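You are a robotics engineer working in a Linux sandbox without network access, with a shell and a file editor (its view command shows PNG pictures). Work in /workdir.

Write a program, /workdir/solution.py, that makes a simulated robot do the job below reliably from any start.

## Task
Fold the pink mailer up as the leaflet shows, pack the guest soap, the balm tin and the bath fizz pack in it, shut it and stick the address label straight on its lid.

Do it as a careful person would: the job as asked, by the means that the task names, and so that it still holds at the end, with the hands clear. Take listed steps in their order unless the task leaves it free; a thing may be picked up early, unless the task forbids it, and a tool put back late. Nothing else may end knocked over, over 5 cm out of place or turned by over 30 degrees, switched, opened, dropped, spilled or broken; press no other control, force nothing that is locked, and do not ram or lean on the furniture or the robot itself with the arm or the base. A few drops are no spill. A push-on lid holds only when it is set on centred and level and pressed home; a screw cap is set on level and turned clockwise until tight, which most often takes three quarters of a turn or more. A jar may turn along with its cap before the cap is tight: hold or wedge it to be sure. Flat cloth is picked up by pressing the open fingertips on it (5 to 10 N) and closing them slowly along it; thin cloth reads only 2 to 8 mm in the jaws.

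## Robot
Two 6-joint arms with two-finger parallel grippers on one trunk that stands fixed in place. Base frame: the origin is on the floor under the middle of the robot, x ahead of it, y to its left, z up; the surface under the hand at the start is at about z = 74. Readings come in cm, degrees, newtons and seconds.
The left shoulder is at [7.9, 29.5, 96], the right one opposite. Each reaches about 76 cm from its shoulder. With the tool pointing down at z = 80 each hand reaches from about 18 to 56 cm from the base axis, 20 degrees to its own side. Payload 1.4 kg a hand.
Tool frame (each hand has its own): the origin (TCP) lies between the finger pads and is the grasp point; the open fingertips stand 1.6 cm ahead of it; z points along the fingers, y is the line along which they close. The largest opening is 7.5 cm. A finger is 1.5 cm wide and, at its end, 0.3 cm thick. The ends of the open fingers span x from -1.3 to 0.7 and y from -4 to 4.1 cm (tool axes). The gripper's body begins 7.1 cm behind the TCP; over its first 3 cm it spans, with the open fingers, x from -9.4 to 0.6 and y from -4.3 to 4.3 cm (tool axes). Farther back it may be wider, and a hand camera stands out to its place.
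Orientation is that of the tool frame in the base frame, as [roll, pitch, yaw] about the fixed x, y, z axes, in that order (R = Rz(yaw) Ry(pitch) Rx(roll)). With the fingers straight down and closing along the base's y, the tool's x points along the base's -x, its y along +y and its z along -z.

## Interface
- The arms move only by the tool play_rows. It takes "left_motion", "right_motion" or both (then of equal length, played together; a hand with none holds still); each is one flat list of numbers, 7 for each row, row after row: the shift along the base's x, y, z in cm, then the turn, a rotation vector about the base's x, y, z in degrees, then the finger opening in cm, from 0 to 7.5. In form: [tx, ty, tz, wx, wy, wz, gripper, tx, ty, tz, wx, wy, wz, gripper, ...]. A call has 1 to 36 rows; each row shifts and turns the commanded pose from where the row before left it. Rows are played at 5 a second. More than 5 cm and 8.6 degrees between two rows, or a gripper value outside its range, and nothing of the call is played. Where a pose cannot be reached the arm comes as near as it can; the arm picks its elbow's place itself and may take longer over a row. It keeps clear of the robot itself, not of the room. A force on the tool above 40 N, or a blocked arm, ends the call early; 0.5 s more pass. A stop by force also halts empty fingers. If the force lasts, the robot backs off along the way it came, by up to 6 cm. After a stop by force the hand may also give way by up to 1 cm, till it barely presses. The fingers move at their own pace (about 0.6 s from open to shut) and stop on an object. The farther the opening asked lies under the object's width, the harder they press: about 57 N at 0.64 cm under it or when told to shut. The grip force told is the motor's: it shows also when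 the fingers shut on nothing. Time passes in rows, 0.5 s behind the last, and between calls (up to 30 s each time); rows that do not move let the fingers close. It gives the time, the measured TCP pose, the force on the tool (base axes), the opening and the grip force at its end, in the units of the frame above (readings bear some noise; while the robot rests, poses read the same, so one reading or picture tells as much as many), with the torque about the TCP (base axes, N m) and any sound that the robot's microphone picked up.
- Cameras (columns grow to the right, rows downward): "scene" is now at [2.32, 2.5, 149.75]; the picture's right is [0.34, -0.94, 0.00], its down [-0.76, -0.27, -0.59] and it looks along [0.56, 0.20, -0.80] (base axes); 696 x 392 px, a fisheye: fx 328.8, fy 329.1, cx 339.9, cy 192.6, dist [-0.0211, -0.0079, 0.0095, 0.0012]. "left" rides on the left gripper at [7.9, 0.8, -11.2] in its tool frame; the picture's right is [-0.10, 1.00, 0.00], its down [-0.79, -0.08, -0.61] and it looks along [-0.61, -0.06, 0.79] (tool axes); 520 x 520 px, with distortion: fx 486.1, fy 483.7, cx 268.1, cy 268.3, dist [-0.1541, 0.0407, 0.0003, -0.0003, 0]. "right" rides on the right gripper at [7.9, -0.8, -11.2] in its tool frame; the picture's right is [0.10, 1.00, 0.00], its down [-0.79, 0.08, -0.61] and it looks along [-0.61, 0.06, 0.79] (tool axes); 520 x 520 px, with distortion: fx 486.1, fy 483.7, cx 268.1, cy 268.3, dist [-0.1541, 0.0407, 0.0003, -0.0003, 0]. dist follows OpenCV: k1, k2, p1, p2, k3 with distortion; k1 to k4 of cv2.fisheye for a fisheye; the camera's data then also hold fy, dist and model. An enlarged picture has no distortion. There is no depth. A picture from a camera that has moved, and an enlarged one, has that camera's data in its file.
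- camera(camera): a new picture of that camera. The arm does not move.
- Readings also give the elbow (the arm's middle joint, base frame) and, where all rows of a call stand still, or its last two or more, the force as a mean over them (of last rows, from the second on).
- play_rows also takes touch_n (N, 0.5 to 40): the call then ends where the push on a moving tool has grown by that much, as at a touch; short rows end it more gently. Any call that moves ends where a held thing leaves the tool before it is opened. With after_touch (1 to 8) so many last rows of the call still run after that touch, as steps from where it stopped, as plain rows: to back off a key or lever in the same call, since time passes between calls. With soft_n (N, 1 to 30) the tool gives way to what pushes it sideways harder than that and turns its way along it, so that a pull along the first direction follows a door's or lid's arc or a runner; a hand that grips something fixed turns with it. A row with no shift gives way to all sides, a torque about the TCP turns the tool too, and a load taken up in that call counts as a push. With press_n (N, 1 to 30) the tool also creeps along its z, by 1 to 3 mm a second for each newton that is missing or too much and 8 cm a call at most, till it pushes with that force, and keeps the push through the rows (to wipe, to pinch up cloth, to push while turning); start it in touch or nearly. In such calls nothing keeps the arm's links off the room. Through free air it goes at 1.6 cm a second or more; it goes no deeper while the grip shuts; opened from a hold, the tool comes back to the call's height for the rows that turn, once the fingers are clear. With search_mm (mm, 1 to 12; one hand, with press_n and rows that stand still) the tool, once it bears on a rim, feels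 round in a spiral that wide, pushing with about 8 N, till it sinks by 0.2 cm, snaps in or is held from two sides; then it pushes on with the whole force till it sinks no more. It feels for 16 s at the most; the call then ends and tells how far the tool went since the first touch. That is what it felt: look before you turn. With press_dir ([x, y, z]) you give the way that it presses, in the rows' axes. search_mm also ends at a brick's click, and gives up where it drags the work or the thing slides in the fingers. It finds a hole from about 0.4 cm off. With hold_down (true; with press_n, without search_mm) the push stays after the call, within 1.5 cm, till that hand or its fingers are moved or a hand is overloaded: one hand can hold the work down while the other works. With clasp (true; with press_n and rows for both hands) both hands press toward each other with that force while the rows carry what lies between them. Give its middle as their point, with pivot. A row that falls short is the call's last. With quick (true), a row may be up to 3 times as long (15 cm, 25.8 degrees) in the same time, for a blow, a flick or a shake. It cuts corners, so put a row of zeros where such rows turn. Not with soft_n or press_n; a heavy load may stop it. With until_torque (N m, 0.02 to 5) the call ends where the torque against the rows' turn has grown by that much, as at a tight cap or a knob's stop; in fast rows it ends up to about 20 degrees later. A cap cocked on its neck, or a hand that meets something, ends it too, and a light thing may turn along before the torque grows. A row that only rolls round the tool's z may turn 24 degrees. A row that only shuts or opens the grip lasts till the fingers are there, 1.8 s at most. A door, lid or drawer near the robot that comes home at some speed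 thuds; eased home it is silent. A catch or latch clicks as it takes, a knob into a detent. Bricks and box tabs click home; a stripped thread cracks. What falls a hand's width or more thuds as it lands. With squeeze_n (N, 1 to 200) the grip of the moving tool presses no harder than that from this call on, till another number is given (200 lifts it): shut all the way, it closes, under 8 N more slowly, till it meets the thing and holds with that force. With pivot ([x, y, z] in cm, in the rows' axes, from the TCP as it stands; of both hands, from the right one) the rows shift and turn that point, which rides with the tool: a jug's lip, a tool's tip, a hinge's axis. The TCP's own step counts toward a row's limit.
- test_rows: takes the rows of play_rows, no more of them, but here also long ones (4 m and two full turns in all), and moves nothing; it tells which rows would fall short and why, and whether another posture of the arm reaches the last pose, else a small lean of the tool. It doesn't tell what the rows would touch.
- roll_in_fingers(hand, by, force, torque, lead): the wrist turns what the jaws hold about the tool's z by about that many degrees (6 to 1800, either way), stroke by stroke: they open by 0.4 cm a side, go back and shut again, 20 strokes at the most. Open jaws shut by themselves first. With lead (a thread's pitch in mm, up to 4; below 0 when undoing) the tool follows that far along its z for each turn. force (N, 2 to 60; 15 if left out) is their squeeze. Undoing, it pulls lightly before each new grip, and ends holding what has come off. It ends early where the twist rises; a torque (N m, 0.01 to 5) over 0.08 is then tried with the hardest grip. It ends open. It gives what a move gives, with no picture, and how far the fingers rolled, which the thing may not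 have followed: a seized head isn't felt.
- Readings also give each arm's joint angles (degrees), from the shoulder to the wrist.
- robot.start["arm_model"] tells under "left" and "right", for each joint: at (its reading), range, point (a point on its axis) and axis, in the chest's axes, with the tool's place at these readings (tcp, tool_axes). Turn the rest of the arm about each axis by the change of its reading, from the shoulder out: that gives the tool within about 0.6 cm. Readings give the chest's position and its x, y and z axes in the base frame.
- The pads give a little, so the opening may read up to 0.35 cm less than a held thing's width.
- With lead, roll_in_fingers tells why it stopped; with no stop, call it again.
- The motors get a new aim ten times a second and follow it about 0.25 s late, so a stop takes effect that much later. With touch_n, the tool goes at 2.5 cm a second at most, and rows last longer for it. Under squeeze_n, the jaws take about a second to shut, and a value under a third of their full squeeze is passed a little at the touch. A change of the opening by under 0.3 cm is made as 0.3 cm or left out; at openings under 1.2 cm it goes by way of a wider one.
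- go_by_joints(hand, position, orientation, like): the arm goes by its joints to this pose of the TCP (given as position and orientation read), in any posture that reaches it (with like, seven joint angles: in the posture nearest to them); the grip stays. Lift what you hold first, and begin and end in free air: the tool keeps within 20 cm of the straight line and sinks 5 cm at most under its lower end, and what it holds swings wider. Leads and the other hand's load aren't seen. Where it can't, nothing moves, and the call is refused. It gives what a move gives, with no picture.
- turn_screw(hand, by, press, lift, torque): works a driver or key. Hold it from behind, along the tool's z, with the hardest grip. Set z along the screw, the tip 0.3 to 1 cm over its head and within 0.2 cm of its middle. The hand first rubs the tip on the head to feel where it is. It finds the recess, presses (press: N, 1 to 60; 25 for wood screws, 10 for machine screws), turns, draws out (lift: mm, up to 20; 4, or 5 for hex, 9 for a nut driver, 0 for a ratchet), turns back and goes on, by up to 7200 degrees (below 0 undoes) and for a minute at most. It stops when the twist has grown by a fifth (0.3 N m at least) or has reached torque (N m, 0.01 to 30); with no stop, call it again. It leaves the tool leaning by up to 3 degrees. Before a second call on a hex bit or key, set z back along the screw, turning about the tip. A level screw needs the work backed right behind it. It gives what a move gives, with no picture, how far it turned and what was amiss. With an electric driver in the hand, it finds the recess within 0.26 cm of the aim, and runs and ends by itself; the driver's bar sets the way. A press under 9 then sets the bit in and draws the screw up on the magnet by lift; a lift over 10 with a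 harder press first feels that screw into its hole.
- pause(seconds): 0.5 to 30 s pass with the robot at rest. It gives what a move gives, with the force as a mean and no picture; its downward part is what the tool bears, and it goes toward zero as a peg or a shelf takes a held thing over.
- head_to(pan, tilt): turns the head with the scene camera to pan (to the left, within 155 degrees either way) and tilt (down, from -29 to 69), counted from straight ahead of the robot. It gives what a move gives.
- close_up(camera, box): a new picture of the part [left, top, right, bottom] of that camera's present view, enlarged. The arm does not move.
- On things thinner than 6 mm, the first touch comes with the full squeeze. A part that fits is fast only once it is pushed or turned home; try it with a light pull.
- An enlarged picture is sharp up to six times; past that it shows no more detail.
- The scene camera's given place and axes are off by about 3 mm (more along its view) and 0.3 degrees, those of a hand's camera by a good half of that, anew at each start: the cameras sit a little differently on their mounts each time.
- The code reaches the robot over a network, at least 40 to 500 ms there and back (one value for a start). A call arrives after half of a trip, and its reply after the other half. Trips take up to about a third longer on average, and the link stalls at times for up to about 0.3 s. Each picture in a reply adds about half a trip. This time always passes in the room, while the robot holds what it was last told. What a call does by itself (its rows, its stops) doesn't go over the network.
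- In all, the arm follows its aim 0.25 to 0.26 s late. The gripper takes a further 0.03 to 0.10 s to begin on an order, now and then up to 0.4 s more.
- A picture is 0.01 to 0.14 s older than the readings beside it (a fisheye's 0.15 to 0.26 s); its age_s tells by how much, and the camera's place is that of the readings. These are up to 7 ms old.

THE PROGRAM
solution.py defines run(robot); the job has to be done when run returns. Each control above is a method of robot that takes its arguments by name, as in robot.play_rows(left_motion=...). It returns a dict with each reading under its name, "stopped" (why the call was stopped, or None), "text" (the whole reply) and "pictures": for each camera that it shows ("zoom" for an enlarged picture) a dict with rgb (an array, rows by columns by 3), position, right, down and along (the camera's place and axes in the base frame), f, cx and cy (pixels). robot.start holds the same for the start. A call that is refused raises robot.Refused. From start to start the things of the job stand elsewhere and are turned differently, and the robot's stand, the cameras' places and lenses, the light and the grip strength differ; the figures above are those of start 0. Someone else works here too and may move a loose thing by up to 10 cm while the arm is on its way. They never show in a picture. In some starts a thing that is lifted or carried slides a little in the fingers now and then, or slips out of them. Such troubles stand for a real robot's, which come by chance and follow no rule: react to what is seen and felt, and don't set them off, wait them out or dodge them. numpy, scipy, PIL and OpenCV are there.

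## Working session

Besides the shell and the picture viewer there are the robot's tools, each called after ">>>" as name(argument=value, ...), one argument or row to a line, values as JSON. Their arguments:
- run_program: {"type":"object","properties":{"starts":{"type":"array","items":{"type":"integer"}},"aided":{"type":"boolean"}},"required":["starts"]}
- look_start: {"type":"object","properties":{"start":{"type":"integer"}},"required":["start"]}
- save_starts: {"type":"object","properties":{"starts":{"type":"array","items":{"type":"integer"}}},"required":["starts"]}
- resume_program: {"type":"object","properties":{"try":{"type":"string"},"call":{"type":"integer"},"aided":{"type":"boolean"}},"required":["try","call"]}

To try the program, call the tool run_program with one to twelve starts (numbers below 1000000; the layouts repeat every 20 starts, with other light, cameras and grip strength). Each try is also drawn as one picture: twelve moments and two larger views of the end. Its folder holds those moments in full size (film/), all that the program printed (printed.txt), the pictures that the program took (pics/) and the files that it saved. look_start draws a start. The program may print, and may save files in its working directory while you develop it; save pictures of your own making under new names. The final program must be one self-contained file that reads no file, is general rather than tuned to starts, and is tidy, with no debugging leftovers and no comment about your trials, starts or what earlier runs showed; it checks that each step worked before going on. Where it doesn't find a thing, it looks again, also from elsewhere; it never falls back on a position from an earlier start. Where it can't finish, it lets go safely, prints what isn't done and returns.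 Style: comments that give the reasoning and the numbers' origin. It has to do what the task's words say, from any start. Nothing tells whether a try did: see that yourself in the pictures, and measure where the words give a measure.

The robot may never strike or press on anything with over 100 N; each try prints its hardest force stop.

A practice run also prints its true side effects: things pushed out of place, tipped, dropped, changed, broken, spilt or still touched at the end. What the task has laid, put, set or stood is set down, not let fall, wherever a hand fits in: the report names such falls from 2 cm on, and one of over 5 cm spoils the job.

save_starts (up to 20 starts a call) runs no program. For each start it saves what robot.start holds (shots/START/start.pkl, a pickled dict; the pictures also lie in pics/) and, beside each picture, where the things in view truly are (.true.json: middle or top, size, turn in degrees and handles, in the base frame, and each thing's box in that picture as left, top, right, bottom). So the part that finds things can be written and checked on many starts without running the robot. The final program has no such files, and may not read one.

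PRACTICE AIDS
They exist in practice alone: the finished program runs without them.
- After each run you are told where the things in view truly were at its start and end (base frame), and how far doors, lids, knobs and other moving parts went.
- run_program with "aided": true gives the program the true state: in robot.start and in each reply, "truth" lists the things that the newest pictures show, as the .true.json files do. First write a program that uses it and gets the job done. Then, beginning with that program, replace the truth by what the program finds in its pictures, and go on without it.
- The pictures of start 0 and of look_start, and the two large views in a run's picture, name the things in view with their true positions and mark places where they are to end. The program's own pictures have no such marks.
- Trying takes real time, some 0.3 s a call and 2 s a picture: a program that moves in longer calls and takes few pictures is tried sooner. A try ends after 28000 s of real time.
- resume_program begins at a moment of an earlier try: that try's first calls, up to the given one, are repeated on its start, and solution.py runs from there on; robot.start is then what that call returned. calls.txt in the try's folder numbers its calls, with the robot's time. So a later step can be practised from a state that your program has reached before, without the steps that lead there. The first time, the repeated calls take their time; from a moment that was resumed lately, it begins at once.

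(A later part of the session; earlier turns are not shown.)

```bash
cd /workdir && cat dev/d_move.py
```

```text
TIP = np.array([0, 0, 1.6])
OPEN = 7.5
STIFFNESS = np.radians([80, 80, 80, 10, 10, 10])


class Push:
    def __init__(self, force=(0, 0, 0), point=TIP):
        self.force, self.point = np.r_[force, np.subtract(point, TIP)], point


class Pace:
    def __init__(self, speed, swing=False):
        self.speed, self.swing = speed, swing


TRAVEL, BRISK, STEADY, SLOW = Pace(22, swing=True), Pace(12), Pace(6), Pace(3)


class Failed(Exception):
    pass


def tool(p, R, point=TIP):
    """The TCP pose that puts a point of the tool at p."""
    return pose(R, np.asarray(p, float) - R @ point)


def rows_needed(hand, a, b, speed):
    """At 5 rows a second, for fingertips that go at that speed (cm/s); no joint turns by more than 7 degrees a row."""
    way = np.linalg.norm(apply(fk(hand, b), TIP) - apply(fk(hand, a), TIP))
    return int(np.ceil(max(way / speed * 5, abs(b - a).max() / min(7, speed * 1.2)) - 1e-6))


def straight(hand, start, end, count):
    """Joint angles that take the fingertips along a straight line."""
    a, b = (fk(hand, q) @ pose(p=TIP) for q in (start, end))
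    line = np.linspace(start, end, count + 1)[1:]
    for k in range(count - 1):
        q, margin = ik(hand, blend(a, b, (k + 1) / count) @ pose(p=-TIP))
        if margin > 0 and abs(q - line[k]).max() < 45:
            line[k] = q
    return line


def sag(q):
    upper, fore, hand = np.radians([90 - q[1], q[1] + q[2] - 90 - FORE_BEND, q[1] + q[2] + q[3] - 90])
    wrist = 1.5 * np.cos(hand)
    elbow = wrist + 4.8 * np.cos(fore)
    return np.array([0, elbow + 8.2 * np.cos(upper), elbow, wrist, 0, 0])


class Arm:
    spring, carried = np.zeros(6), ()

    def __init__(self, hand, reply):
        self.hand = hand
        self.sent = read_pose(hand, reply)
        self.q = ik(hand, self.sent)[0]
        self.grip = OPEN
        self.offset, self.give, self.mount = np.zeros(6), np.zeros(6), np.eye(4)
        self.way = np.zeros(6)
        self.friction = np.array([0.35, 1.5, 1.0, 1.0, 0.9, 0.65])
        self.bias = np.array([0, -0.3, 0.1, -0.2, 0, 0])
        self.lash = np.full(6, 0.15)
        self.push = Push().force
        self.note(reply)

    def note(self, reply):
        self.read = read_pose(self.hand, reply)
        self.q_read = ik(self.hand, self.read)[0]
        self.width, self.joints = reply[self.hand + "_width"], list(reply[self.hand + "_joint angles"])

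    def error(self, q):
        return self.offset + self.give * sag(q) - self.lash * self.way

    @property
    def goal(self):
        return fk(self.hand, self.q)

    @property
    def now(self):
        return fk(self.hand, self.q_read + self.error(self.q_read))

    def load(self):
        """The force that the fingertip exerts, from how far the joints lag behind their aim."""
        lag = ik(self.hand, self.sent)[0] - self.q_read - self.bias - self.friction * self.way
        J = jacobian(self.hand, self.q_read, TIP + self.push[3:])[:3].T
        return np.linalg.lstsq(J / (STIFFNESS * self.friction)[:, None], lag / self.friction, rcond=None)[0]

    def yielding(self, q, push):
        """By how many degrees the joints give way under a push."""
        return jacobian(self.hand, q, TIP + push[3:])[:3].T @ push[:3] / STIFFNESS

    def command(self, q, push):
        spring = self.yielding(q, push)
        turn = spring - self.spring if np.allclose(q, self.q) else q - self.q
        self.way = 0.5 * self.way if push[2] < -6 and np.allclose(turn, 0) else np.clip(self.way + turn / 0.15, -1, 1)
        self.q, self.push, self.spring = q, push, spring
        aimed = np.clip(q - self.error(q) + self.bias + self.friction * self.way + spring, LOW + 0.3, HIGH - 0.3)
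        return fk(self.hand, aimed)


class Rig:
    clicks, box, things = 0, None, {}

    def __init__(self, robot):
        self.robot = robot
        self.arm = {hand: Arm(hand, robot.start) for hand in HANDS}
        self.table = 74.0
        self.scene_mount = np.eye(4)

    def call(self, name, **arguments):
        reply = getattr(self.robot, name)(**arguments)
        self.clicks += sum(line.count("click") for line in reply["text"].splitlines() if line.startswith("heard"))
        if "left_position" in reply:
            for arm in self.arm.values():
                arm.note(reply)
        return reply

    def sampled(self, hand, path, speed, swing):
        """Joint angles, opening and push, one for each row, along a path. Its items are poses, openings, pushes
        and paces; those in one tuple are reached together."""
        arm = self.arm[hand]
        q, grip, push, out = arm.q, arm.grip, arm.push, []
        for item in path:
            end, width, force, n = q, grip, push, 0
            for goal in item if isinstance(item, tuple) else [item]:
                if isinstance(goal, Pace):
                    speed, swing = goal.speed, goal.swing
                elif isinstance(goal, Push):
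                    force = goal.force
                    n = max(n, 1, np.linalg.norm((force - push)[:3]) / 6)
                elif np.isscalar(goal):
                    width, n = goal, max(n, 1)
                else:
                    end, margin = ik(hand, goal)
                    if margin < 0:
                        raise Failed(f"the {hand} hand cannot reach {goal[:3, 3].round(1)} {end.round()}")
            if swing and end is not q:
                corners = self.route(hand, q, end, max(grip, width))
                line = np.concatenate([np.linspace(a, b, rows_needed(hand, a, b, speed) + 1)[1:] for a, b in zip(corners, corners[1:])])
            else:
                line = straight(hand, q, end, max(int(np.ceil(n)), rows_needed(hand, q, end, speed)))
            for k, step in enumerate(line):
                t = (k + 1) / len(line)
                out.append((step, grip + t * (width - grip), push + t * (force - push)))
            q, grip, push = end, width, force
        return out

    def obstacles(self, hand):
        other = self.arm[OTHER[hand]]
        card = list(panel_bodies(self.box, self.angles).values()) if self.box is not None else []
        return [TRUNK, block((0, 99), (-99, 99), (60, self.table)), *card, *self.things.values(), *arm_parts(other.hand, other.q, other.grip)]

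    def route(self, hand, start, end, width):
        """Corners of a way through free air, in joint angles: the direct one, or ever wider detours till one is clear."""
        fences, rng = Fences(self.obstacles(hand)), np.random.default_rng(0)

        def room(q):
            return fences.gaps(arm_parts(hand, q, width) + [apply(fk(hand, q), body) for body in self.arm[hand].carried])

        needed, best = np.minimum(2, np.minimum(room(start), room(end))) - 0.3, (-np.inf, None)
        for spread in np.r_[0, np.linspace(2, 14, 150)]:
            corners = [start, end]
            for t in sorted(rng.random(2)) if spread else ():
                via, margin = ik(hand, pose(p=spread * (rng.normal(size=3) * 0.6 + 0.5 * Z)) @ fk(hand, start + t * (end - start)))
                corners[-1:] = [via, end] if margin > 2 else [end]
            worst = np.inf
            for q in rng.permutation(np.concatenate([np.linspace(a, b, rows_needed(hand, a, b, 9) + 2) for a, b in zip(corners, corners[1:])])):
                worst = min(worst, (room(q) - needed).min())
                if worst < best[0]:
                    break
            else:
                best = worst, corners
                if worst >= 0:
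                    break
        if best[0] < 0: print('   route', hand, round(spread, 1), round(best[0], 1))  #dev
        return best[1]

    def move(self, paths, speed=6.0, swing=False, rest=1, **options):
        """Play paths ({hand: poses and openings}) together; speed is that of the fingertips in cm/s."""
        steps = {hand: self.sampled(hand, path, speed, swing) for hand, path in paths.items()}
        rows = []
        for k in range(max(map(len, steps.values())) + rest):
            rows.append({})
            for hand, step in steps.items():
                arm = self.arm[hand]
                q, arm.grip, push = step[min(k, len(step) - 1)]
                rows[-1][hand] = arm.command(q, push), arm.grip
            self.dev_check({hand: (0, T) for hand, (T, _) in rows[-1].items()})  #dev
        self.play(rows, **options)

    def short_steps(self, rows):
        """The rows, with others put between them where a step is over the limit of 5 cm or 8.6 degrees."""
        before, out = {hand: arm.sent for hand, arm in self.arm.items()}, []
        for row in rows:
            parts = 1 + int(max((np.linalg.norm(between(before[hand], T).reshape(2, 3), axis=1) / (4.9, 8.5)).max() for hand, (T, _) in row.items()))
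            out += [{hand: (blend(before[hand], T, (n + 1) / parts), width) for hand, (T, width) in row.items()} for n in range(parts)]
            before = {hand: T for hand, (T, _) in row.items()}
        return out

    def play(self, rows, **options):
        """Send rows ({hand: (commanded pose, opening)}). A call that ends early leaves the commanded poses unknown, so they are set anew."""
        while rows:
            rows = self.short_steps(rows)
            count = -(-len(rows) // -(-len(rows) // 36))
            motions = {hand + "_motion": [] for hand in rows[0]}
            for row in rows[:count]:
                for hand, (T, width) in row.items():
                    motions[hand + "_motion"] += [*between(self.arm[hand].sent, T).tolist(), float(width)]
                    self.arm[hand].sent = T
            reply = self.call("play_rows", **motions, **options)
            short = re.search(r"\(row (\d+): ([^;]*); short by ([\d.]+) cm", reply["text"])
            gave = re.search(r"stopped in row (\d+).*the held thing left", reply["text"])
            if short and not reply["stopped"] and "meet" not in short[2] and float(short[3]) < 0.3:
                count = int(short[1])
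                for hand, (T, _) in rows[count - 1].items():
                    self.command_anew(hand, T)
            elif reply["stopped"] or "out of reach" in reply["text"]:
                wanted = {hand: (arm.sent, arm.grip) for hand, arm in self.arm.items()}
                for hand, arm in self.arm.items():
                    self.command_anew(hand, arm.read)
                if not gave or any(len(arm.carried) for arm in self.arm.values()):
                    for arm in self.arm.values():
                        arm.q, arm.way, arm.push = arm.q_read + arm.error(arm.q_read), np.zeros(6), Push().force
                    raise Failed("a move ended early: " + str(reply["stopped"] or short and short[2]))
                # A flap that gives way between the jaws is taken for a dropped thing: carry on from that row.
                count = min(count, int(gave[1]))
                self.play([wanted | rows[count - 1]])
            rows = rows[count:]

    def command_anew(self, hand, T):
        arm = self.arm[hand]
        arm.sent = T
        try:
            self.call("go_by_joints", hand=hand, position=T[:3, 3].tolist(), like=arm.joints,
                      orientation=Rot.from_matrix(T[:3, :3]).as_euler("xyz", degrees=True).tolist())
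        except self.robot.Refused:
            arm.sent = arm.read

    def go(self, hand, *path, **how):
        self.move({hand: path}, **how)

    def zoom(self, middle, radius):
        """An enlarged scene picture of a ball of that radius."""
        spokes = np.array([self.scene.T[:3, k] * s for k in (0, 1) for s in (1, -1)])
        px = self.scene.project(np.asarray(middle) + radius * spokes)
        size = np.array(self.scene.rgb.shape[1::-1])
        box = np.r_[np.clip(px.min(0), 0, size - 20), np.clip(px.max(0), 20, size)]
        view = View(self.call("close_up", camera="scene", box=[int(b) for b in box])["pictures"]["zoom"])
        view.T = view.T @ self.scene_mount
        return view

    def overview(self, pan=0, tilt=58):
        self.call("head_to", pan=pan, tilt=tilt)
        self.call("pause", seconds=0.5)
        self.scene = View(self.call("camera", camera="scene")["pictures"]["scene"])
        self.scene.T = self.scene.T @ self.scene_mount
        return self.scene

    def hand_view(self, hand):
        arm = self.arm[hand]
        view = View(self.call("camera", camera=hand)["pictures"][hand])
        view.on_tool = inv(arm.read) @ view.T
        view.T = arm.now @ view.on_tool @ arm.mount
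        return view

    def park(self, *hands):
        places = {hand: pose(aim(SIDE[hand] * 40, 0), (25, SIDE[hand] * 46, 98)) for hand in hands}
        paths = {hand: [T] for hand, T in places.items() if not np.allclose(T, self.arm[hand].goal)}
        if paths:
            self.move(paths, speed=20, swing=True)

    def calibrate(self):
        self.park(*HANDS)
        for pan, tilt in ((0, 58), (15, 50), (-15, 50), (0, 66)):
            blank = search_blank(self.overview(pan, tilt), self.table)
            if blank is not None:
                break
        else:
            raise Failed("the mailer was not found")
        view = self.zoom(apply(blank, (6, 0, 0)), 24)
        above = Sighting(view, inv(view.T) @ blank, (25, 12, 6, 4, 3))
        sights = []
        for hand, arm in self.arm.items():
            s, lags = SIDE[hand], []
            middle = apply(blank, (3, 0, 0))
            bearing = np.degrees(np.arctan2(middle[1] - 30 * s, middle[0] - 6))
            for turn, tilt, roll, distance in ((0, 20, 85, 32), (-50, 35, 100, 26), (-30, 12, 20, 31), (0, 5, -10, 26), (40, 30, -110, 31), (-40, 30, -50, 27)):
                R = aim(bearing + s * turn, tilt, s * roll)
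                T = tool(middle, R, np.array([7.9, 0, -11.2]) + distance * np.array([-0.61, 0, 0.79]))
                T[2, 3] = max(T[2, 3], self.table + 11)
                T[0, 3] = max(T[0, 3], 33)
                while ik(hand, T)[1] < 6 and ik(hand, T)[0][2] < 70:
                    T[:3, 3] -= rot(Z, bearing) @ X
                if ik(hand, T)[1] < 3:
                    continue
                self.go(hand, T, speed=20, swing=True, rest=3)
                view = self.hand_view(hand)
                sight = Sighting(view, inv(view.T) @ blank, (60, 40, 25, 15, 8, 5, 4))
                lags.append((arm.way, ik(hand, arm.sent)[0] - arm.q_read))
                print(hand, sight.good, len(sight.points), arm.q.round())  #dev
                if sight.good:
                    sights.append((hand, arm.q_read, arm.way, view.on_tool, sight))
                    blank = self.adjust(blank, above, sights)
            way, lag = np.array(lags).transpose(1, 2, 0)
            for j in range(6):
                A = np.r_[np.c_[np.ones(way.shape[1]), way[j]], np.eye(2)]
                arm.bias[j], arm.friction[j] = np.linalg.lstsq(A, np.r_[lag[j], arm.bias[j], arm.friction[j]], rcond=None)[0]
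            self.park(hand)
        self.box = blank

    def adjust(self, blank, above, sights):
        def weights(sight, floor):
            return np.linalg.cholesky(np.linalg.inv(4 * np.linalg.inv(sight.information) + np.diag(np.square(floor)))).T

        def offset(A, B):
            D = inv(A) @ B
            return np.r_[D[:3, 3], rotvec(D[:3, :3])]

        own = {"left": slice(10, 28), "right": slice(28, 46)}
        per_arm = [1, 1, 1.5, 2, 2, 4] + [0.15, 0.15, 0.2, 0.2, 0.2, 0.2] + [1e-3, 0.04, 0.08, 0.4, 1e-3, 1e-3]
        spread = np.array([3, 3, 0.15, 5] + [0.3, 0.3, 0.5, 0.3, 0.3, 0.3] + 2 * per_arm)
        W = [weights(s[-1], [0.1] * 3 + [0.2] * 3) for s in sights]
        W_above = weights(above, [0.01] * 6)

        def placed(x):
            return level(blank[0, 3] + x[0], blank[1, 3] + x[1], 74 + x[2], yaw_of(blank) + x[3])

        def misfit(x):
            B = placed(x)
            out = [x / spread, W_above @ offset(above.blank, inv(above.view.T @ nudge(x[4:10])) @ B)]
            for (hand, q, way, on_tool, sight), w in zip(sights, W):
                y = x[own[hand]]
                camera = fk(hand, q + y[:6] + y[12:] * sag(q) - self.arm[hand].lash * way) @ on_tool @ nudge(y[6:12])
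                out.append(w @ offset(sight.blank, inv(camera) @ B))
            return np.concatenate(out)

        fit = least_squares(misfit, np.zeros(46), x_scale=spread, loss="soft_l1", f_scale=2, ftol=1e-4)
        x = fit.x
        for hand, arm in self.arm.items():
            y = x[own[hand]]
            arm.offset, arm.mount, arm.give = y[:6], nudge(y[6:12]), y[12:]
        self.table, self.scene_mount = 74 + x[2], nudge(x[4:10])
        self.dev_fit = x, fit.fun[46:].std()  #dev
        return placed(x)
```

```bash
cd /workdir && cat dev/f_plan.py dev/z_dev.py dev/exp.py
```

```text
def near_hand(place):
    return "left" if place[1, 3] > -1 else "right"


class Job(Steps):
    def best(self, options, trial):
        """The option, of (cost, option) pairs, with which a trial has reach and room at the least cost."""
        least, chosen = np.inf, None
        for cost, option in sorted(options, key=lambda pair: pair[0]):
            if cost >= least:
                break
            rehearsal = Rehearsal(self, least - cost)
            try:
                trial(rehearsal, option)
                least, chosen = cost + rehearsal.trouble, option
                shown = rehearsal.lacks  #dev
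                if not cost and least > .5: print('   nominal', {k: round(float(v), 1) for k, v in shown.items() if v > 0})  #dev
            except NoRoom:
                pass
        if chosen is None:
            raise Failed("there is no way to reach it")
        if least > .4: print('   best', round(least, 1), (*chosen[0][:2, 3].tolist(), round(yaw_of(chosen[0])), chosen[1]) if np.ndim(chosen[0]) == 2 else chosen, {k: round(float(v), 1) for k, v in shown.items() if v > 0})  #dev
        return chosen

    def site(self, x, y, work, hands=(None,)):
        """The place nearest to (x, y), and the hand, that suit work(job, place, hand)."""
        def trial(job, option):
            job.park(*HANDS)
            work(job, *option)

        shifts = [(dx, dy, turn) for dx in range(-8, 7, 2) for dy in range(-12, 13, 2) for turn in (0, -10, 10)]
        return self.best([(np.linalg.norm((dx, dy / 1.5, turn / 2)) / 4, (level(x + dx, y + dy, self.table, turn), hand))
                          for dx, dy, turn in shifts for hand in hands], trial)

    def until(self, done, what, step, *arguments, tries=4):
        for _ in range(tries):
            if done():
                return
            try:
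                step(*arguments)
            except Failed as why:
                print(f"{what}: {why}")
                self.back_off()
        if not done():
            raise Failed("could not " + what)

    def back_off(self):
        for hand, arm in self.arm.items():
            if apply(arm.now, TIP)[2] < self.table + 20:
                self.leave(hand)
            self.park(hand)
        self.look(*PANELS)

    def folded(self, panel, least):
        return lambda: self.angles[panel] > least

    def lay_out(self):
        def work(job, place, hand):
            job.box = place
            job.back_ears()
            job.stroke(near_hand(place), place)

        place, _ = self.site(32, 0, work)
        self.until(lambda: apart(self.box, place) < 1.5, "lay the mailer out", self.drag, place)

    def back_ears(self):
        for hand in HANDS:
            self.until(self.folded(hand + " back ear", 78), f"fold the {hand} back ear", self.fold_back_ear, hand)

    def back(self):
        def work(job, place, hand):
            job.box, job.angles["back"] = place, 36
            job.front(hand)
            job.stroke(near_hand(place), pose(p=4 * X) @ place, stay=True)

        place, self.front_hand = self.site(38, 0, work, ("right", "left"))
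        hand = near_hand(place)
        self.until(self.folded("back", 33), "raise the back wall", self.stroke, hand, place, tries=6)
        if hand == self.front_hand:
            self.park(hand)

    def front(self, hand=None):
        self.until(self.folded("front", 65), "raise the front wall", self.fold_front, hand or self.front_hand)
        for hand in ("right", "left"):
            self.until(self.folded(hand + " front ear", 75), f"fold the {hand} front ear", self.fold_front_ear, hand)

    def walls(self):
        self.sides(*self.site(41, 0, Job.sides, HANDS))

    def sides(self, place, hand):
        other = self.holder = OTHER[hand]
        self.stroke(hand, place, stay=True)
        self.stand_front(other)
        self.roll_side(other)
        self.hold_wall(other)
        self.leave(hand)
        self.roll_side(hand)

    def set_for_packing(self):
        def work(job, place, hand):
            job.box = place
            for name in GIFTS:
                job.lay_gift(name)

        self.park(OTHER[self.holder])
        self.shift(self.holder, self.site(42, -4, work)[0])
        self.leave(self.holder)
        self.park(*HANDS)
        self.look()

    def pack(self, name):
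        self.find(name)
        turns = range(0, 360, 30 if name == "balm tin" else 180)
        gift = self.places[name]
        options = [(abs(roll) / 8 + abs(lean) / 8 + abs(ik("left", self.gift_grip(name, gift, turn))[0][5]) / 200, (turn, roll, lean))
                   for turn in turns for roll in range(-18, 19, 3) for lean in (0, -8, 8, -16)]
        self.take_gift(name, self.best(options, lambda job, attitude: job.take_gift(name, attitude)))
        self.look()
        self.lay_gift(name)
        self.park("left")

    def pack_all(self):
        for name in GIFTS:
            self.pack(name)
        self.look()

    def wing(self, hand):
        holder, grip = OTHER[hand], (-1.5, 4.4, 44)

        def work(job, place, _):
            job.box = place
            job.hold_wall(holder, *grip)
            job.fold_wing(hand)
            if hand == "right":
                job.park(*HANDS)
                job.shut()
            else:
                job.park("right")
                job.hold_wall("left", *grip)

        self.hold_wall(holder, *grip)
        self.shift(holder, self.site(44, -3, work)[0])
        self.until(self.folded(hand + " wing", 79), f"fold the {hand} wing", self.fold_wing, hand)
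        self.leave(holder)
        self.park(*HANDS)
        self.look()

    def shut(self):
        self.fold_tuck()
        self.close()

    def label(self):
        self.find("address label")
        options = [(abs(turn - 20 * side) / 60 + abs(first - 33) / 12 + abs(second - 33) / 12, (side, turn, first, second))
                   for side in (1, -1) for turn in side * np.arange(-90, 31, 10) for first in (25, 33, 41, 49, 57) for second in (33, 41, 49)]
        side, turn, first, second = self.best(options, lambda job, o: (job.take_label(o[:3]), job.stick_label(o[:2] + o[3:])))
        self.take_label((side, turn, first))
        self.stick_label((side, turn, second))


class NoRoom(Exception):
    pass


class Rehearsal(Job):
    """Goes through steps in thought, and sums how many cm of room they lack. It gives up beyond a bound."""

    def __init__(self, job, bound):
        self.__dict__.update(job.__dict__, arm={hand: copy.copy(arm) for hand, arm in job.arm.items()}, angles=dict(job.angles), things=dict(job.things))
        self.bound, self.lacks, self.trouble = bound, {}, 0

    def lack(self, what, amount):
        self.lacks[what] = max(self.lacks.get(what, 0), amount)
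        self.trouble = sum(self.lacks.values())
        if self.trouble >= self.bound:
            raise NoRoom

    def rooted(self, body):
        """What rests on the table is continued far down, so that an overlap of flat things is measured sideways."""
        return np.r_[body, body[body[:, 2] < self.table + 1] - 30 * Z]

    def move(self, paths, **options):
        card = list(panel_bodies(self.box, self.angles).values())
        things, mailer, trunk = Fences(map(self.rooted, self.things.values())), Fences(card), Fences([TRUNK])
        for name, gap in zip(self.things, things.gaps(map(self.rooted, card)).min(0)):
            self.lack(name, 1 - gap)
        for hand, path in paths.items():
            arm = self.arm[hand]
            for item in path:
                for goal in item if isinstance(item, tuple) else [item]:
                    if isinstance(goal, Push):
                        arm.push = goal.force
                    elif np.isscalar(goal):
                        arm.grip = arm.width = goal
                    elif not isinstance(goal, Pace):
                        arm.q, margin = ik(hand, goal)
                        self.lack("reach", np.inf if margin < 1 else (5 - margin) / 2)
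                parts = arm_parts(hand, arm.q, arm.grip)
                self.lack("trunk", 2 * (1.8 - trunk.gaps(arm_parts(hand, arm.q + arm.yielding(arm.q, arm.push), arm.grip)).min()))
                self.lack("mailer", -mailer.gaps(parts[7:]).min())
                self.lack("table", self.table + 0.7 - min(part[:, 2].min() for part in parts[6:]))
                for name, gap in zip(self.things, things.gaps(parts[2:]).min(0)):
                    self.lack(name, 1 - gap)
            arm.q_read = arm.q - arm.error(arm.q)

    def look(self, *panels):
        pass

    def confirm(self, name):
        return self.places[name]


import pickle, os, time, json, copy
np.set_printoptions(precision=2, suppress=True, linewidth=220)
_print = print
def print(*a):
    with open('log.txt', 'a') as f: _print(*a, file=f)
SHORT = {'front wall': 'F', 'back wall': 'B', 'lid': 'Lid', 'left outer wall': 'Lo', 'left wall top': 'Lt', 'left inner wall': 'Li', 'right outer wall': 'Ro', 'right wall top': 'Rt', 'right inner wall': 'Ri',
         'left front ear': 'LFe', 'left back ear': 'LBe', 'right front ear': 'RFe', 'right back ear': 'RBe', 'left lid wing': 'Lw', 'right lid wing': 'Rw'}
KNOWN = ('time', 'left_', 'right_', 'chest', 'head', 'right joints', 'left joints', 'taken')
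STUFF=[np.array([(x,y,z) for x,y in((27,-30),(38,-25),(62,-25),(62,-55),(27,-55)) for z in(74,81.5)]), block((28,66),(23,52),(74,77.2))]
gaps=lambda a,b: Fences(b).gaps(a)
class Dev(Job):
    ncall = 0; truth = {}; verbose = False; t = 0
    def call(self, name, **kw):
        r = Job.call(self, name, **kw)
        self.last = {k: v for k, v in r.items() if 'gripper' in k} or getattr(self, 'last', {}); self.ncall += 1; self.t = r.get('time', self.t)
        if r.get('truth'): self.truth = self.truth | {t['name']: t | {'at': self.ncall} for t in r['truth']}
        extra = [l for l in r['text'].split('\n') if not l.startswith(KNOWN) and 'of its own' not in l]
        if extra: print('   !!', self.ncall, extra)
        if name in ('close_up', 'camera'):
            with open('truths.jsonl', 'a') as f: f.write(json.dumps([self.ncall, sorted(os.listdir('pics'))[-1], r.get('truth')]) + '\n')
        if name == 'play_rows':
            with open('arms.pkl', 'ab') as f: pickle.dump((self.ncall, {h: dict(a.__dict__) for h, a in self.arm.items()}, getattr(self, 'box', None)), f)
            moved = [h for h in HANDS if h + '_motion' in kw]
            if self.verbose == 'own': self.call('camera', camera=moved[0])
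            if self.verbose == 'other': self.call('camera', camera=OTHER[moved[0]])
            if self.verbose == 'zoom': self.zoom(apply(self.arm[moved[0]].now, TIP), 12)
            if self.verbose: self.show(moved)
        return r
    worst = {}
    def dev_check(self, hands):
        P = {h: arm_parts(h, a.q, a.grip) for h, a in self.arm.items()}
        def note(k, g):
            if g.min() < self.worst.get(k, (99,))[0]: self.worst[k] = (round(float(g.min()), 1), [int(i) for i in np.unravel_index(g.argmin(), g.shape)], self.ncall + 1)
        note('hands', gaps(P['left'], P['right']))
        C = {h: arm_parts(h, ik(h, hands[h][1] if h in hands else a.sent)[0], a.grip) for h, a in self.arm.items()}
        note('cmd hands', gaps(C['left'], C['right']))
        for h in hands:
            q = self.arm[h].q
            note('cmd trunk', gaps(C[h], [TRUNK])[:, 0])
            note('trunk', gaps(P[h], [TRUNK])[:, 0]); note('table', np.array([p[:, 2].min() - 74 + 9 * (k < 4) for k, p in enumerate(P[h])]))
            if self.box is not None: note('card', gaps(P[h], list(panel_bodies(self.box, self.angles).values())) + 9 * (np.arange(len(P[h])) < 2)[:, None])
            note('stuff', gaps(P[h], list(self.things.values()) or [TRUNK]))
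            note('joint', np.minimum(q - LOW, HIGH - q))
    def show(self, hands=(), tag=''):
        s = f'{self.ncall} {tag}'
        for h in hands:
            a = self.arm[h]; Bi = inv(self.box)
            P = TIP + a.push[3:]; p = apply(Bi @ a.now, P)
            s += f' {h[0]}{p.round(1)} e{(p - apply(Bi @ a.goal, P)).round(1)} r{(self.box[:3, :3].T @ between(a.goal, a.now)[3:]).round().astype(int)} f{(self.box[:3, :3].T @ a.load()).round(1)} w{a.width:.1f}/{self.last[h + "_gripper_force"]:.0f}'
        m = self.truth.get('pink mailer'); b = ''
        if m: b += f" box{apply(inv(self.box), m['centre']).round(1)} {m['yaw'] + 90 - yaw_of(self.box):.0f}/{m['tilt']}"
        b += ' ' + ' '.join(f"{SHORT.get(n[12:], n[12:])}{'=' if t.get('at') == self.ncall else '~'}{t['now']:.0f}" for n, t in sorted(self.truth.items()) if abs(t.get('now', 0)) > 2.5)
        t = self.truth.get('address label')
        if t and t['at'] == self.ncall and t['centre'][2] != 81.5: b += f" label{t['centre']} {t['yaw'] + 90}/{t['tilt']} {t['foot_top_z']}"
        for n in GIFTS:
            t = self.truth.get(n); p = t and apply(inv(self.true_box()), t['centre'])
            if t and t['at'] == self.ncall and (abs(p[1]) < 9 or p[2] > 3) and not self.angles['left wing'] > 9: b += f" {n.split()[1]}{p.round(1)}/{t['tilt']}"
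        if tag or b != getattr(self, 'shown', ''): s += b
        self.shown = b
        print(' '.join(s.split()))
    def true_box(self):
        m = self.truth['pink mailer']; return level(*m['centre'][:2], self.table, m['yaw'] + 90)
    def look(self, *a, **k):
        self.snap('')
        if not hasattr(self, 'fix'):
            T = self.true_box(); self.fix = np.r_[self.box[:2, 3] - T[:2, 3], 0]
        self.box = pose(p=self.fix) @ self.true_box()
        for n, t in self.truth.items():
            n = n[12:].replace(' wall', '').replace('lid wing', 'wing').replace(' flap', '')
            if n in PANELS and 'now' in t: self.angles[n] = t['now']
    def survey(self):
        self.things, self.places = {}, {}
        self.overview(0, 58); self.look()
        self.zoom((45, 30, 76), 26); self.zoom((45, -35, 80), 26); self.zoom((55, 0, 74), 50)
        for n in list(GIFTS) + ['address label']: self.find(n)
        a, b = (self.places[n][:3, 3] for n in ('guest soap', 'bath fizz pack'))
        self.things['board'] = apply(level(*(a + b)[:2] / 2, self.table, np.degrees(np.arctan2(*(a - b)[1::-1]))), block((-11.5, 11.5), (-6, 6), (0, .8)))
    def find(self, name):
        t = self.truth[name]; self.zoom(t['centre'], 9); return self.told(name)
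    def told(self, name):
        t = self.truth[name]; old = self.places.get(name)
        if 'label' in name:
            T = self.places[name] = level(*(t['centre'][:2] + self.fix[:2]), self.table + 7.5, t['yaw'] + 90)
            self.things['feeder'] = apply(T, block((-1.8, 9.7), (-6, 6), (-7.5, 0)))
        else:
            T = self.places[name] = level(*(t['centre'][:2] + self.fix[:2]), self.table + t['foot_top_z'][0] - 74, t['yaw'] + 90 * ('soap' in name)); l, w, h = GIFTS[name]
            self.things[name] = apply(T, block((-l / 2, l / 2), (-w / 2, w / 2), (0, h)) if 'tin' not in name else drum((0, 0, 0), (0, 0, h), l / 2))
        if old is not None and apart(old, T) > .5: print('   MOVED', name, between(old, T), self.ncall)
        return T
    def confirm(self, name):
        self.call('camera', camera='right' if 'label' in name else 'left'); return self.find(name)
    def snap(self, tag='', radius=19):
        self.zoom(apply(self.box, (2, 0, 4)), radius); self.show(tag='@' + tag + ' ' + sorted(os.listdir('pics'))[-1][:3])
    def save(self, tag):
        pickle.dump({k: v for k, v in self.__dict__.items() if k not in ('robot', 'arm', 'scene')} | {'_arm': {h: a.__dict__ for h, a in self.arm.items()}, '_scene': self.scene.__dict__}, open(f'ck_{tag}.pkl', 'wb'))
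        print(f'== {tag} done: call {self.ncall} t {self.t}'); self.worst.clear()
    def load(self, f):
        d = pickle.load(open(f, 'rb'))
        for h, a in d.pop('_arm').items(): self.arm[h].__dict__.update(a); self.arm[h].push = np.r_[self.arm[h].push, 0, 0, 0][:6]
        self.scene = View.__new__(View); self.scene.__dict__.update(d.pop('_scene'))
        self.__dict__.update(d)

def run(robot):
    j = Dev(robot)
    if RESUME: j.load('/workdir/runs/' + RESUME)
    try:
        for st in STAGES:
            name, *args = st.split(':')
            globals()[name](j, *args) if name.startswith('x_') else getattr(j, name)(*args)
            j.save(st.replace(':', '_'))
    except Exception:
        import traceback; print(traceback.format_exc()[-250:])
        j.snap('fail')
    robot.head_to(pan=150, tilt=0)

VS = {}
def V(value, lo, hi):
    import sys; f = sys._getframe(1)
    return VS.setdefault((f.f_code.co_name, f.f_lineno, f.f_lasti), [value, lo, hi])[0]
def x_v(j,how=True): j.verbose=how
def x_q(j): j.verbose=False
def x_drag(j,x=35,y=0):
    if not hasattr(j,'fix'): j.look()
    j.drag(level(float(x),float(y),j.table,0))
def x_peek(j,hand='right',u=3,v=8,z=3,head=80,tilt=30,dist=28):
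    R=aim(float(head),float(tilt),0)
    j.go(hand,TRAVEL,tool(apply(j.box,(float(u),float(v),float(z))),R,np.array([7.9,0,-11.2])+float(dist)*np.array([-.61,0,.79])),rest=2)
    j.call('camera',camera=hand)
def x_cam(j,hand): j.call('camera',camera=hand)
def x_top(j,hand='right',f=6):
    R=jaws(180,35); s=SIDE[hand]; p=fingertip(R,X,0)
    T=j.at((0,s*8.7,5.55),R,p)
    j.go(hand,BRISK,raised(j.arm[hand].goal,6.5),0,0,raised(T,.6))
    for f in (3,6,10,15): j.go(hand,SLOW,(T,Push(-f*Z,p)),rest=2)
    j.let_go(hand)
def x_park(j): j.park(*HANDS); j.look()
def x_set(j,x,y,yaw=0): j.box=level(float(x),float(y),74,float(yaw))
def x_g(j,k,v): globals()[k]=float(v)
def x_label(j):
    j.park(*HANDS); j.overview(-40,50); j.zoom((50.7,-42.9,81),9); t=j.truth['address label']; print(t); print([(n,t) for n,t in j.truth.items() if 'pink' not in n and n not in GIFTS and n!='address label'])
    c=np.array(t['centre'])
    for p,R in (((43,-36,86),jaws(90,50)),((44,-44,86),jaws(190,55))):
        j.go('right',TRAVEL,tool(p,R),rest=2); j.call('camera',camera='right')
def x_wait(j,n=5,dt=2):
    for _ in range(int(n)): j.call('pause',seconds=float(dt)); j.snap('wait',14)
```

```bash
cd /workdir && cat dev/a_kin.py dev/b_model.py dev/b_shape.py dev/c_see.py; cat build.sh B D S L
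```

```text
import re

import numpy as np
import cv2
from scipy.spatial.transform import Rotation as Rot
from scipy.optimize import least_squares

HANDS = ("left", "right")
SIDE = {"left": 1, "right": -1}
OTHER = {"left": "right", "right": "left"}
X, Y, Z = np.eye(3)


def unit(v):
    v = np.asarray(v, float)
    return v / np.linalg.norm(v)


def rot(axis, deg):
    return cv2.Rodrigues(unit(axis) * np.radians(deg))[0]


def rotvec(R):
    """Rotation vector of R in degrees."""
    return Rot.from_matrix(R).as_rotvec(degrees=True)


def from_rotvec(w):
    return cv2.Rodrigues(np.radians(np.asarray(w, float)))[0]


def pose(R=None, p=(0, 0, 0)):
    T = np.eye(4)
    if R is not None:
        T[:3, :3] = R
    T[:3, 3] = p
    return T


def inv(T):
    return pose(T[:3, :3].T, -T[:3, :3].T @ T[:3, 3])


def apply(T, pts):
    return np.asarray(pts, float) @ T[:3, :3].T + T[:3, 3]


def about(point, axis, deg):
    R = rot(axis, deg)
    return pose(R, np.asarray(point) - R @ point)


UPPER, FORE, FORE_BEND, WRIST = 26.4, np.hypot(24.5, 6.0), np.degrees(np.arctan2(6.0, 24.5)), 7.4
TOOL_HOME = np.array([[0., 0, 1], [0, 1, 0], [-1, 0, 0]])
TCP_FROM_WRIST = np.array([4.4, 0, 16.63])
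LOW = np.array([-140., -88, 2, -88, -88, -118])
HIGH = np.array([140., 118, 175, 88, 88, 118])


def links(hand, q):
    """Frames at the shoulder, elbow, wrist pitch, wrist centre and TCP."""
    T1 = pose(rot(Z, q[0]), (6, 30 * SIDE[hand], 96)) @ pose(rot(Y, q[1]), (2, 0, 0))
    T2 = T1 @ pose(rot(Y, q[2] - 90), (0, 0, UPPER))
    T3 = T2 @ pose(rot(Y, q[3]), (24.5, 0, 6))
    T4 = T3 @ pose(rot(Z, q[4]) @ rot(X, q[5]) @ TOOL_HOME, (WRIST, 0, 0))
    return T1, T2, T3, T4, T4 @ pose(p=TCP_FROM_WRIST)


def fk(hand, q):
    return links(hand, q)[-1]


def ik(hand, T):
    """Joint angles for a TCP pose and the margin (degrees) to the nearest limit; below 0 it is out of reach."""
    R = T[:3, :3]
    w = T[:3, 3] - R @ TCP_FROM_WRIST - (6, 30 * SIDE[hand], 96)
    q1 = np.degrees(np.arctan2(w[1], w[0]))
    M = rot(Z, -q1) @ R @ TOOL_HOME.T
    pitch = np.arctan2(-M[2, 0], M[0, 0])
    if pitch < -np.pi / 2:
        pitch += 2 * np.pi
    q5 = np.degrees(np.arcsin(np.clip(M[1, 0], -1, 1)))
    q6 = np.degrees(np.arctan2(-M[1, 2], M[1, 1]))
    r, h = np.hypot(w[0], w[1]) - 2 - WRIST * np.cos(pitch), w[2] + WRIST * np.sin(pitch)
    d = np.hypot(r, h)
    bend = np.degrees(np.arccos(np.clip((d * d - UPPER ** 2 - FORE ** 2) / (2 * UPPER * FORE), -1, 1)))
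    q2 = np.degrees(np.arctan2(r, h) - np.arccos(np.clip((d * d + UPPER ** 2 - FORE ** 2) / (2 * UPPER * d), -1, 1)))
    q3 = bend + FORE_BEND
    q = np.array([q1, q2, q3, np.degrees(pitch) - q2 - q3 + 90, q5, q6])
    return q, min((q - LOW).min(), (HIGH - q).min(), 5 * (UPPER + FORE - 0.5 - d))


def read_joints(hand, reply):
    a, s = reply[hand + "_joint angles"], SIDE[hand]
    return np.array([-s * a[0], a[1], a[3], a[4], s * (a[5] - 90), -s * a[6]])


def read_pose(hand, reply):
    return pose(Rot.from_euler("xyz", reply[hand + "_orientation"], degrees=True).as_matrix(), reply[hand + "_position"])


def between(A, B):
    """The shift and the turn, in the base's axes, that lead from A to B."""
    return np.r_[B[:3, 3] - A[:3, 3], rotvec(B[:3, :3] @ A[:3, :3].T)]


def blend(A, B, t):
    return pose(from_rotvec(t * rotvec(B[:3, :3] @ A[:3, :3].T)) @ A[:3, :3], (1 - t) * A[:3, 3] + t * B[:3, 3])


def aim(heading, tilt, roll=0):
    """Tool axes: the fingers point down, leaning by tilt toward heading; at roll 0 the camera is on the near side."""
    return rot(Z, heading) @ rot(Y, -tilt) @ rot(Z, roll) @ np.diag([-1., 1, -1])


def jacobian(hand, q, point):
    """Shift (m) of a point of the tool and the tool's turn, for each radian of each joint."""
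    T1, T2, T3, T4, T = links(hand, q)
    axes = [Z, T1[:3, 1], T2[:3, 1], T3[:3, 1], T3[:3, 2], T4[:3, 2]]
    origins = [np.array([6, 30 * SIDE[hand], 96])] + [F[:3, 3] for F in (T1, T2, T3, T4, T4)]
    return np.array([np.r_[np.cross(a, apply(T, point) - o) / 100, a] for a, o in zip(axes, origins)]).T


CARD = 0.26


def _mirrored(half):
    return half + [(u, -v) for u, v in reversed(half)]


def _panels():
    notch = [(-11.05 + 1.1 * np.cos(a), 1.1 * np.sin(a)) for a in np.radians([90, 65, 40, 15])]
    ear = [(5.95, 8.48), (5.95, 13.45), (6.3, 13.8), (9.2, 13.8), (10.6, 11.4), (10.8, 8.48)]
    P = {
        "base": (None, (0, 0), None, _mirrored([(5.65, 8.83), (-5.65, 8.83)])),
        "front": ("base", (-5.65, 0), Y, _mirrored([(-5.65, 8.6), (-11.05, 8.6)] + notch)),
        "back": ("base", (5.65, 0), -Y, _mirrored([(5.65, 8.6), (11.0, 8.6)])),
        "lid": ("back", (10.96, 0), -Y, _mirrored([(10.96, 7.83), (22.1, 7.83)])),
        "tuck": ("lid", (21.96, 0), -Y, _mirrored([(21.96, 7.35), (24.9, 7.35), (25.9, 7.05), (26.65, 6.3), (26.95, 5.3)])),
    }
    for hand, s in SIDE.items():
        def side(points, su=1):
            return [(su * u, s * v) for u, v in points]
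        P[hand + " outer"] = ("base", (0, s * 8.83), s * X, side([(5.78, 8.83), (5.78, 14.24), (-5.78, 14.24), (-5.78, 8.83)]))
        P[hand + " top"] = (hand + " outer", (0, s * 14.12), s * X, side([(5.38, 14.12), (5.38, 14.82), (-5.38, 14.82), (-5.38, 14.12)]))
        P[hand + " inner"] = (hand + " top", (0, s * 14.82), s * X, side([(5.38, 14.82), (5.15, 20.02), (-5.15, 20.02), (-5.38, 14.82)]))
        P[hand + " front ear"] = ("front", (0, s * 8.48), s * X, side(ear, -1))
        P[hand + " back ear"] = ("back", (0, s * 8.48), s * X, side(ear))
        P[hand + " wing"] = ("lid", (0, s * 7.7), s * X, side(
            [(11.25, 7.7), (11.45, 8.7), (12.3, 9.85), (13.9, 11.1), (16.0, 12.2), (19.95, 12.2), (21.45, 7.7)]))
    return P


PANELS = _panels()


def panel_poses(angles):
    out = {}
    for name, (parent, pivot, axis, _) in PANELS.items():
        out[name] = pose(p=(0, 0, CARD / 2)) if parent is None else out[parent] @ about((*pivot, 0), axis, angles.get(name, 0))
    return out


class View:
    def __init__(self, pic):
        self.rgb = np.asarray(pic["rgb"], np.float32)
        axes = np.c_[pic["right"], pic["down"], pic["along"]]
        self.T = pose(Rot.from_matrix(axes).as_matrix(), pic["position"])
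        self.f, self.c = np.array([pic["f"], pic.get("fy", pic["f"])]), np.array([pic["cx"], pic["cy"]])
        self.model, self.k = pic.get("model"), pic.get("dist")

    def pixels(self, cam):
        """Pixels of points given in the camera's own frame."""
        xy = cam[..., :2] / np.maximum(cam[..., 2:], 1e-3)
        r2 = (xy ** 2).sum(-1, keepdims=True) + 1e-12
        if self.model == "fisheye":
            t = np.arctan(np.sqrt(r2))
            xy = xy * t * np.polyval([*self.k[3::-1], 1], t * t) / np.sqrt(r2)
        elif self.model:
            r2 = np.minimum(r2, 1.5)
            xy = xy * (1 + self.k[0] * r2 + self.k[1] * r2 ** 2 + self.k[4] * r2 ** 3)
        return xy * self.f + self.c

    def project(self, pts):
        return self.pixels(apply(inv(self.T), pts))

    def inside(self, px, margin=2):
        h, w = self.rgb.shape[:2]
        return (px[..., 0] >= margin) & (px[..., 0] < w - 1 - margin) & (px[..., 1] >= margin) & (px[..., 1] < h - 1 - margin)

    def sample(self, px, image=None):
        px = np.asarray(px, np.float32)
        return cv2.remap(self.rgb if image is None else image, px[..., 0], px[..., 1], cv2.INTER_LINEAR)


def block(xs, ys, zs):
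    return np.array([(x, y, z) for x in xs for y in ys for z in zs], float)


def drum(a, b, radius):
    axis = unit(np.subtract(b, a))
    spoke = radius * unit(np.cross(axis, (0.1, 0.2, 0.3)))
    return np.array([end + rot(axis, deg) @ spoke for end in np.array([a, b]) for deg in range(0, 360, 45)])


FINGER = [np.r_[block((-0.6, 0.6), (0, 0.3), [1.6]), block((-2.9, 0.6), (0, 0.7), [-0.9])],
          np.r_[block((-2.9, 0.6), (0, 0.7), [-0.9]), block((-6.3, 0.6), (0, 2.3), [-4.5])],
          np.r_[block((-6.3, 0.6), (0, 2.3), [-4.5]), block((-10.3, 0.6), (0, 2.3), (-5.8, -8.2))]]
PALM = [block((-10.2, 0.6), (-4.4, 4.4), (-7.1, -9.3)), block((-10, -7), (-1.5, 1.5), (-9, -12)), drum((-4.4, 0, -9.3), (-4.4, 0, -19), 3.2),
        block((7.3, 10.2), (-2, 2), (-10.6, -13.8)), drum((8.5, 0, -13), (-1.5, 0, -12), 0.8)]
WRIST_PARTS = [block((4.4, 10.4), (-3, 3), (3, 9.0)), drum((0, -3.6, 0), (0, 3.6, 0), 3.6), block((0, 7.4), (-2.5, 2.5), (0, 6))]
FOREARM = [drum((4, 0, 6), (24.5, 0, 6), 3.2), block((-4, 8), (-4, 4), (-4, 9))]


def arm_parts(hand, q, width):
    """The arm as convex bodies (their corners in the base frame): the two fingertips first."""
    _, elbow, pitch, _, tcp = links(hand, q)
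    fingers = [(part + (0, width / 2, 0)) * (1, s, 1) for part in FINGER for s in (1, -1)]
    return [apply(T, part) for T, parts in ((tcp, fingers + PALM), (pitch, WRIST_PARTS), (elbow, FOREARM)) for part in parts]


def _directions(n=700):
    z, turn = np.linspace(-1, 1, n), np.arange(n) * np.pi * (3 - np.sqrt(5))
    return np.r_[np.c_[np.sqrt(1 - z * z) * np.cos(turn), np.sqrt(1 - z * z) * np.sin(turn), z], np.eye(3), -np.eye(3)].T


DIRECTIONS = _directions()


class Fences:
    """Convex bodies to keep clear of."""

    def __init__(self, bodies):
        self.low = np.array([(body @ DIRECTIONS).min(0) for body in bodies], np.float32)

    def gaps(self, bodies):
        """The gap from each of these bodies to each fence: the widest slab that fits between the two."""
        high = np.array([(body @ DIRECTIONS).max(0) for body in bodies], np.float32)
        return (self.low - high[:, None]).max(-1)


def panel_bodies(box, angles):
    return {name: apply(box @ T, [(u, v, z) for u, v in PANELS[name][3] for z in (-CARD / 2, CARD / 2)]) for name, T in panel_poses(angles).items()}


TRUNK = block((-10, 15.5), (-36, 36), (60, 85))


def pinkness(rgb):
    return (rgb[..., 0] + rgb[..., 2] - 2 * rgb[..., 1]) / (rgb.sum(-1) + 30)


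def flat_mask(scale, size, turn=0.0):
    """The flat blank seen from above: rows run along x, columns along y, the base's middle in the centre."""
    mask = np.zeros((size, size), np.uint8)
    for panel in PANELS.values():
        pts = np.array(panel[3]) @ rot(Z, turn)[:2, :2].T
        cv2.fillPoly(mask, [np.round(16 * (pts[:, ::-1] * scale + size // 2)).astype(np.int32)], 1, shift=4)
    return mask


def flat_outline():
    scale, size = 40, 2400
    mask = flat_mask(scale, size)
    c = max(cv2.findContours(mask, cv2.RETR_EXTERNAL, cv2.CHAIN_APPROX_NONE)[0], key=len)[:, 0, ::-1].astype(float)
    t = np.roll(c, -5, 0) - np.roll(c, 5, 0)
    n = (np.c_[t[:, 1], -t[:, 0]] / (np.linalg.norm(t, axis=1)[:, None] + 1e-9))[::12]
    c = c[::12]
    free = mask[tuple((c + 0.6 * scale * n).astype(int).T)] == 0
    return np.c_[(c[free] - size // 2) / scale, np.full(free.sum(), CARD)], np.c_[n[free], np.zeros(free.sum())]


OUTLINE, OUTWARD = flat_outline()


def nudge(x):
    return pose(from_rotvec(x[3:6]), x[:3])


def level(x, y, z, yaw):
    return pose(rot(Z, yaw), (x, y, z))


def yaw_of(T):
    return np.degrees(np.arctan2(T[1, 0], T[0, 0]))


def search_blank(view, table):
    scale, size = 2, 121
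    x, y = np.meshgrid(np.arange(-20, 100, 1 / scale), np.arange(-70, 70, 1 / scale), indexing="ij")
    rgb = cv2.GaussianBlur(view.sample(view.project(np.stack([x, y, np.full_like(x, table)], -1))), (0, 0), 0.8)
    p = pinkness(rgb)
    lit = rgb.mean(-1) > 90
    wood = np.percentile(p[lit & (x > 20) & (x < 65) & (abs(y) < 45)], 35)
    seen = ((p > wood + 0.05) & lit).astype(np.float32) - ((p < wood + 0.03) & lit)
    best = (-1,)
    for yaw in range(-180, 180, 3):
        mask = flat_mask(scale, size, yaw)
        template = 1.5 * mask.astype(np.float32) - 0.5 * cv2.dilate(mask, np.ones((9, 9))).astype(np.float32)
        _, score, _, (col, row) = cv2.minMaxLoc(cv2.matchTemplate(seen, template, cv2.TM_CCORR))
        at = row + size // 2, col + size // 2
        best = max(best, (score / abs(template).sum(), x[at], y[at], table, yaw))
    return level(*best[1:]) if best[0] > 0.35 else None


class Sighting:
    """The flat blank's outline matched in one picture; blank is its pose in the camera's frame."""

    def __init__(self, view, blank, reaches):
        self.view, self.blank = view, blank
        rgb = view.rgb
        pink = cv2.GaussianBlur(rgb[..., 0] + rgb[..., 2] - 2 * rgb[..., 1], (0, 0), 1.2)
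        box = np.ones((9, 9))
        dark = (rgb.mean(-1) < 0.5 * np.percentile(rgb.mean(-1), 80)).astype(np.uint8)
        hidden = cv2.dilate(cv2.morphologyEx(dark, cv2.MORPH_OPEN, box), box).astype(np.float32)
        x = np.zeros(6)
        for reach in reaches:
            p, along, out = (view.pixels(apply(self.blank, OUTLINE + 0.05 * d)) for d in (0, np.cross(Z, OUTWARD), OUTWARD))
            n = (along - p)[:, ::-1] * (-1, 1)
            n *= (np.sign(((out - p) * n).sum(1)) / (np.linalg.norm(n, axis=1) + 1e-9))[:, None]
            steps = np.linspace(-reach, reach, max(41, 2 * reach + 1))
            line = p[:, None] + steps[:, None] * n[:, None]
            if reach > 5:
                edge = -np.gradient(view.sample(line, pink), steps, axis=1)
            else:
                slope = np.gradient(view.sample(line), steps, axis=1)
                edge = np.linalg.norm(slope, axis=-1) * (slope[..., 2] < 0)
            clear = view.inside(line, 4) & (view.sample(line, hidden) < 0.1)
            edge *= clear
            k = edge.argmax(1)
            visible = clear[:, len(steps) // 2]
            ok = (edge.max(1) > 3) & view.inside(p) & (k > 0) & (k < len(steps) - 1)
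            self.points, self.normals, self.found = OUTLINE[ok], n[ok], line[ok, k[ok]]
            fit = least_squares(lambda x: np.r_[self.misfit(blank @ nudge(x)), x / (2, 2, 2, 4, 4, 4)], x, loss="cauchy", f_scale=reach / 6)
            x, self.blank = fit.x, blank @ nudge(fit.x)
        hits = (abs(self.misfit(self.blank)) < 1.5).sum()
        self.good = hits > 70 and hits > 0.7 * visible.sum()
        self.information = fit.jac.T @ fit.jac

    def misfit(self, blank):
        return ((self.view.pixels(apply(blank, self.points)) - self.found) * self.normals).sum(1)
#!/bin/bash
# build.sh "stage stage ..." [run/ck_x.pkl]
cd /workdir
cat dev/[a-z]_*.py dev/exp.py > solution.py
echo "STAGES='$1'.replace('ALL','survey lay_out back_ears back front walls set_for_packing pack_all wing:left wing:right shut label').split(); RESUME='$2'" >> solution.py
python3 -c "import solution" && [ -n "$2" ] && python3 -c "import pickle;print('resume at call',pickle.load(open('runs/$2','rb'))['ncall'])"
true
#!/bin/bash
cd /workdir; python3 dry.py "$@"; ./build.sh "$@"
#!/bin/bash
# D "stages" starts... : planner choices
cd /workdir; export OMP_NUM_THREADS=1; st="$1"; shift
echo "$@" | tr ' ' '\n' | xargs -P2 -I{} sh -c "python3 dry.py '$st' {} 2>&1 | grep -E 'best|route|FAILED|Error|nominal|could not' | tr -d \"\\n'\" | sed -E 's/np.int64//g; s/ +/ /g; s/^/{}:/; s/$/\n/'"
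#!/bin/bash
# S run-prefix : summary of looks and events
cd /workdir; for d in $(ls -d runs/$1*); do echo "#### $d"; grep -vE '^[0-9]+ [lr]\[' $d/log.txt | python3 -c "
import sys,re
old={}
out=[]
for l in sys.stdin:
    l=l.strip()
    m=re.match(r'(\d+) @\S* (\d+) (box\[.*?\] \S+)(.*)',l)
    if m:
        new={k:int(v) for k,v in re.findall(r'(\w+)[=~](-?\d+)',m[4])}
        ch=' '.join(f'{k}{v}' for k,v in new.items() if abs(v-old.get(k,0))>2); old=new
        out.append(f'{m[1]}({m[2]}) {ch}'.strip()+';')
    elif l.startswith('=='):
        if 'x_' not in l: out.append('<'+l.split()[1]+'>')
    elif not re.match('(left|right) (True|False)',l): out.append('\n  '+l[:220]+'\n')
print(' '.join(out).replace('\n \n','\n'))
"; done
#!/bin/bash
# L [n pics] [cols] [width] [lines] [regex of angles to hide] : log of the last run and a montage of its last pictures
cd /workdir; d=$(ls -d runs/* | sort -V | tail -1); echo $d; sed -E "s/ (${5:-NONE})[=~]-?[0-9]+//g" $d/log.txt | sed -E "s/ r\[[-0-9 ]+\] f/ f/; /== x_[vq]/d" | cut -c1-230 | tail -${4:-70}
python3 mont.py pics/m.png ${2:-3} ${3:-440} $(ls $d/pics/*.png | sort -V | tail -${1:-6})
```

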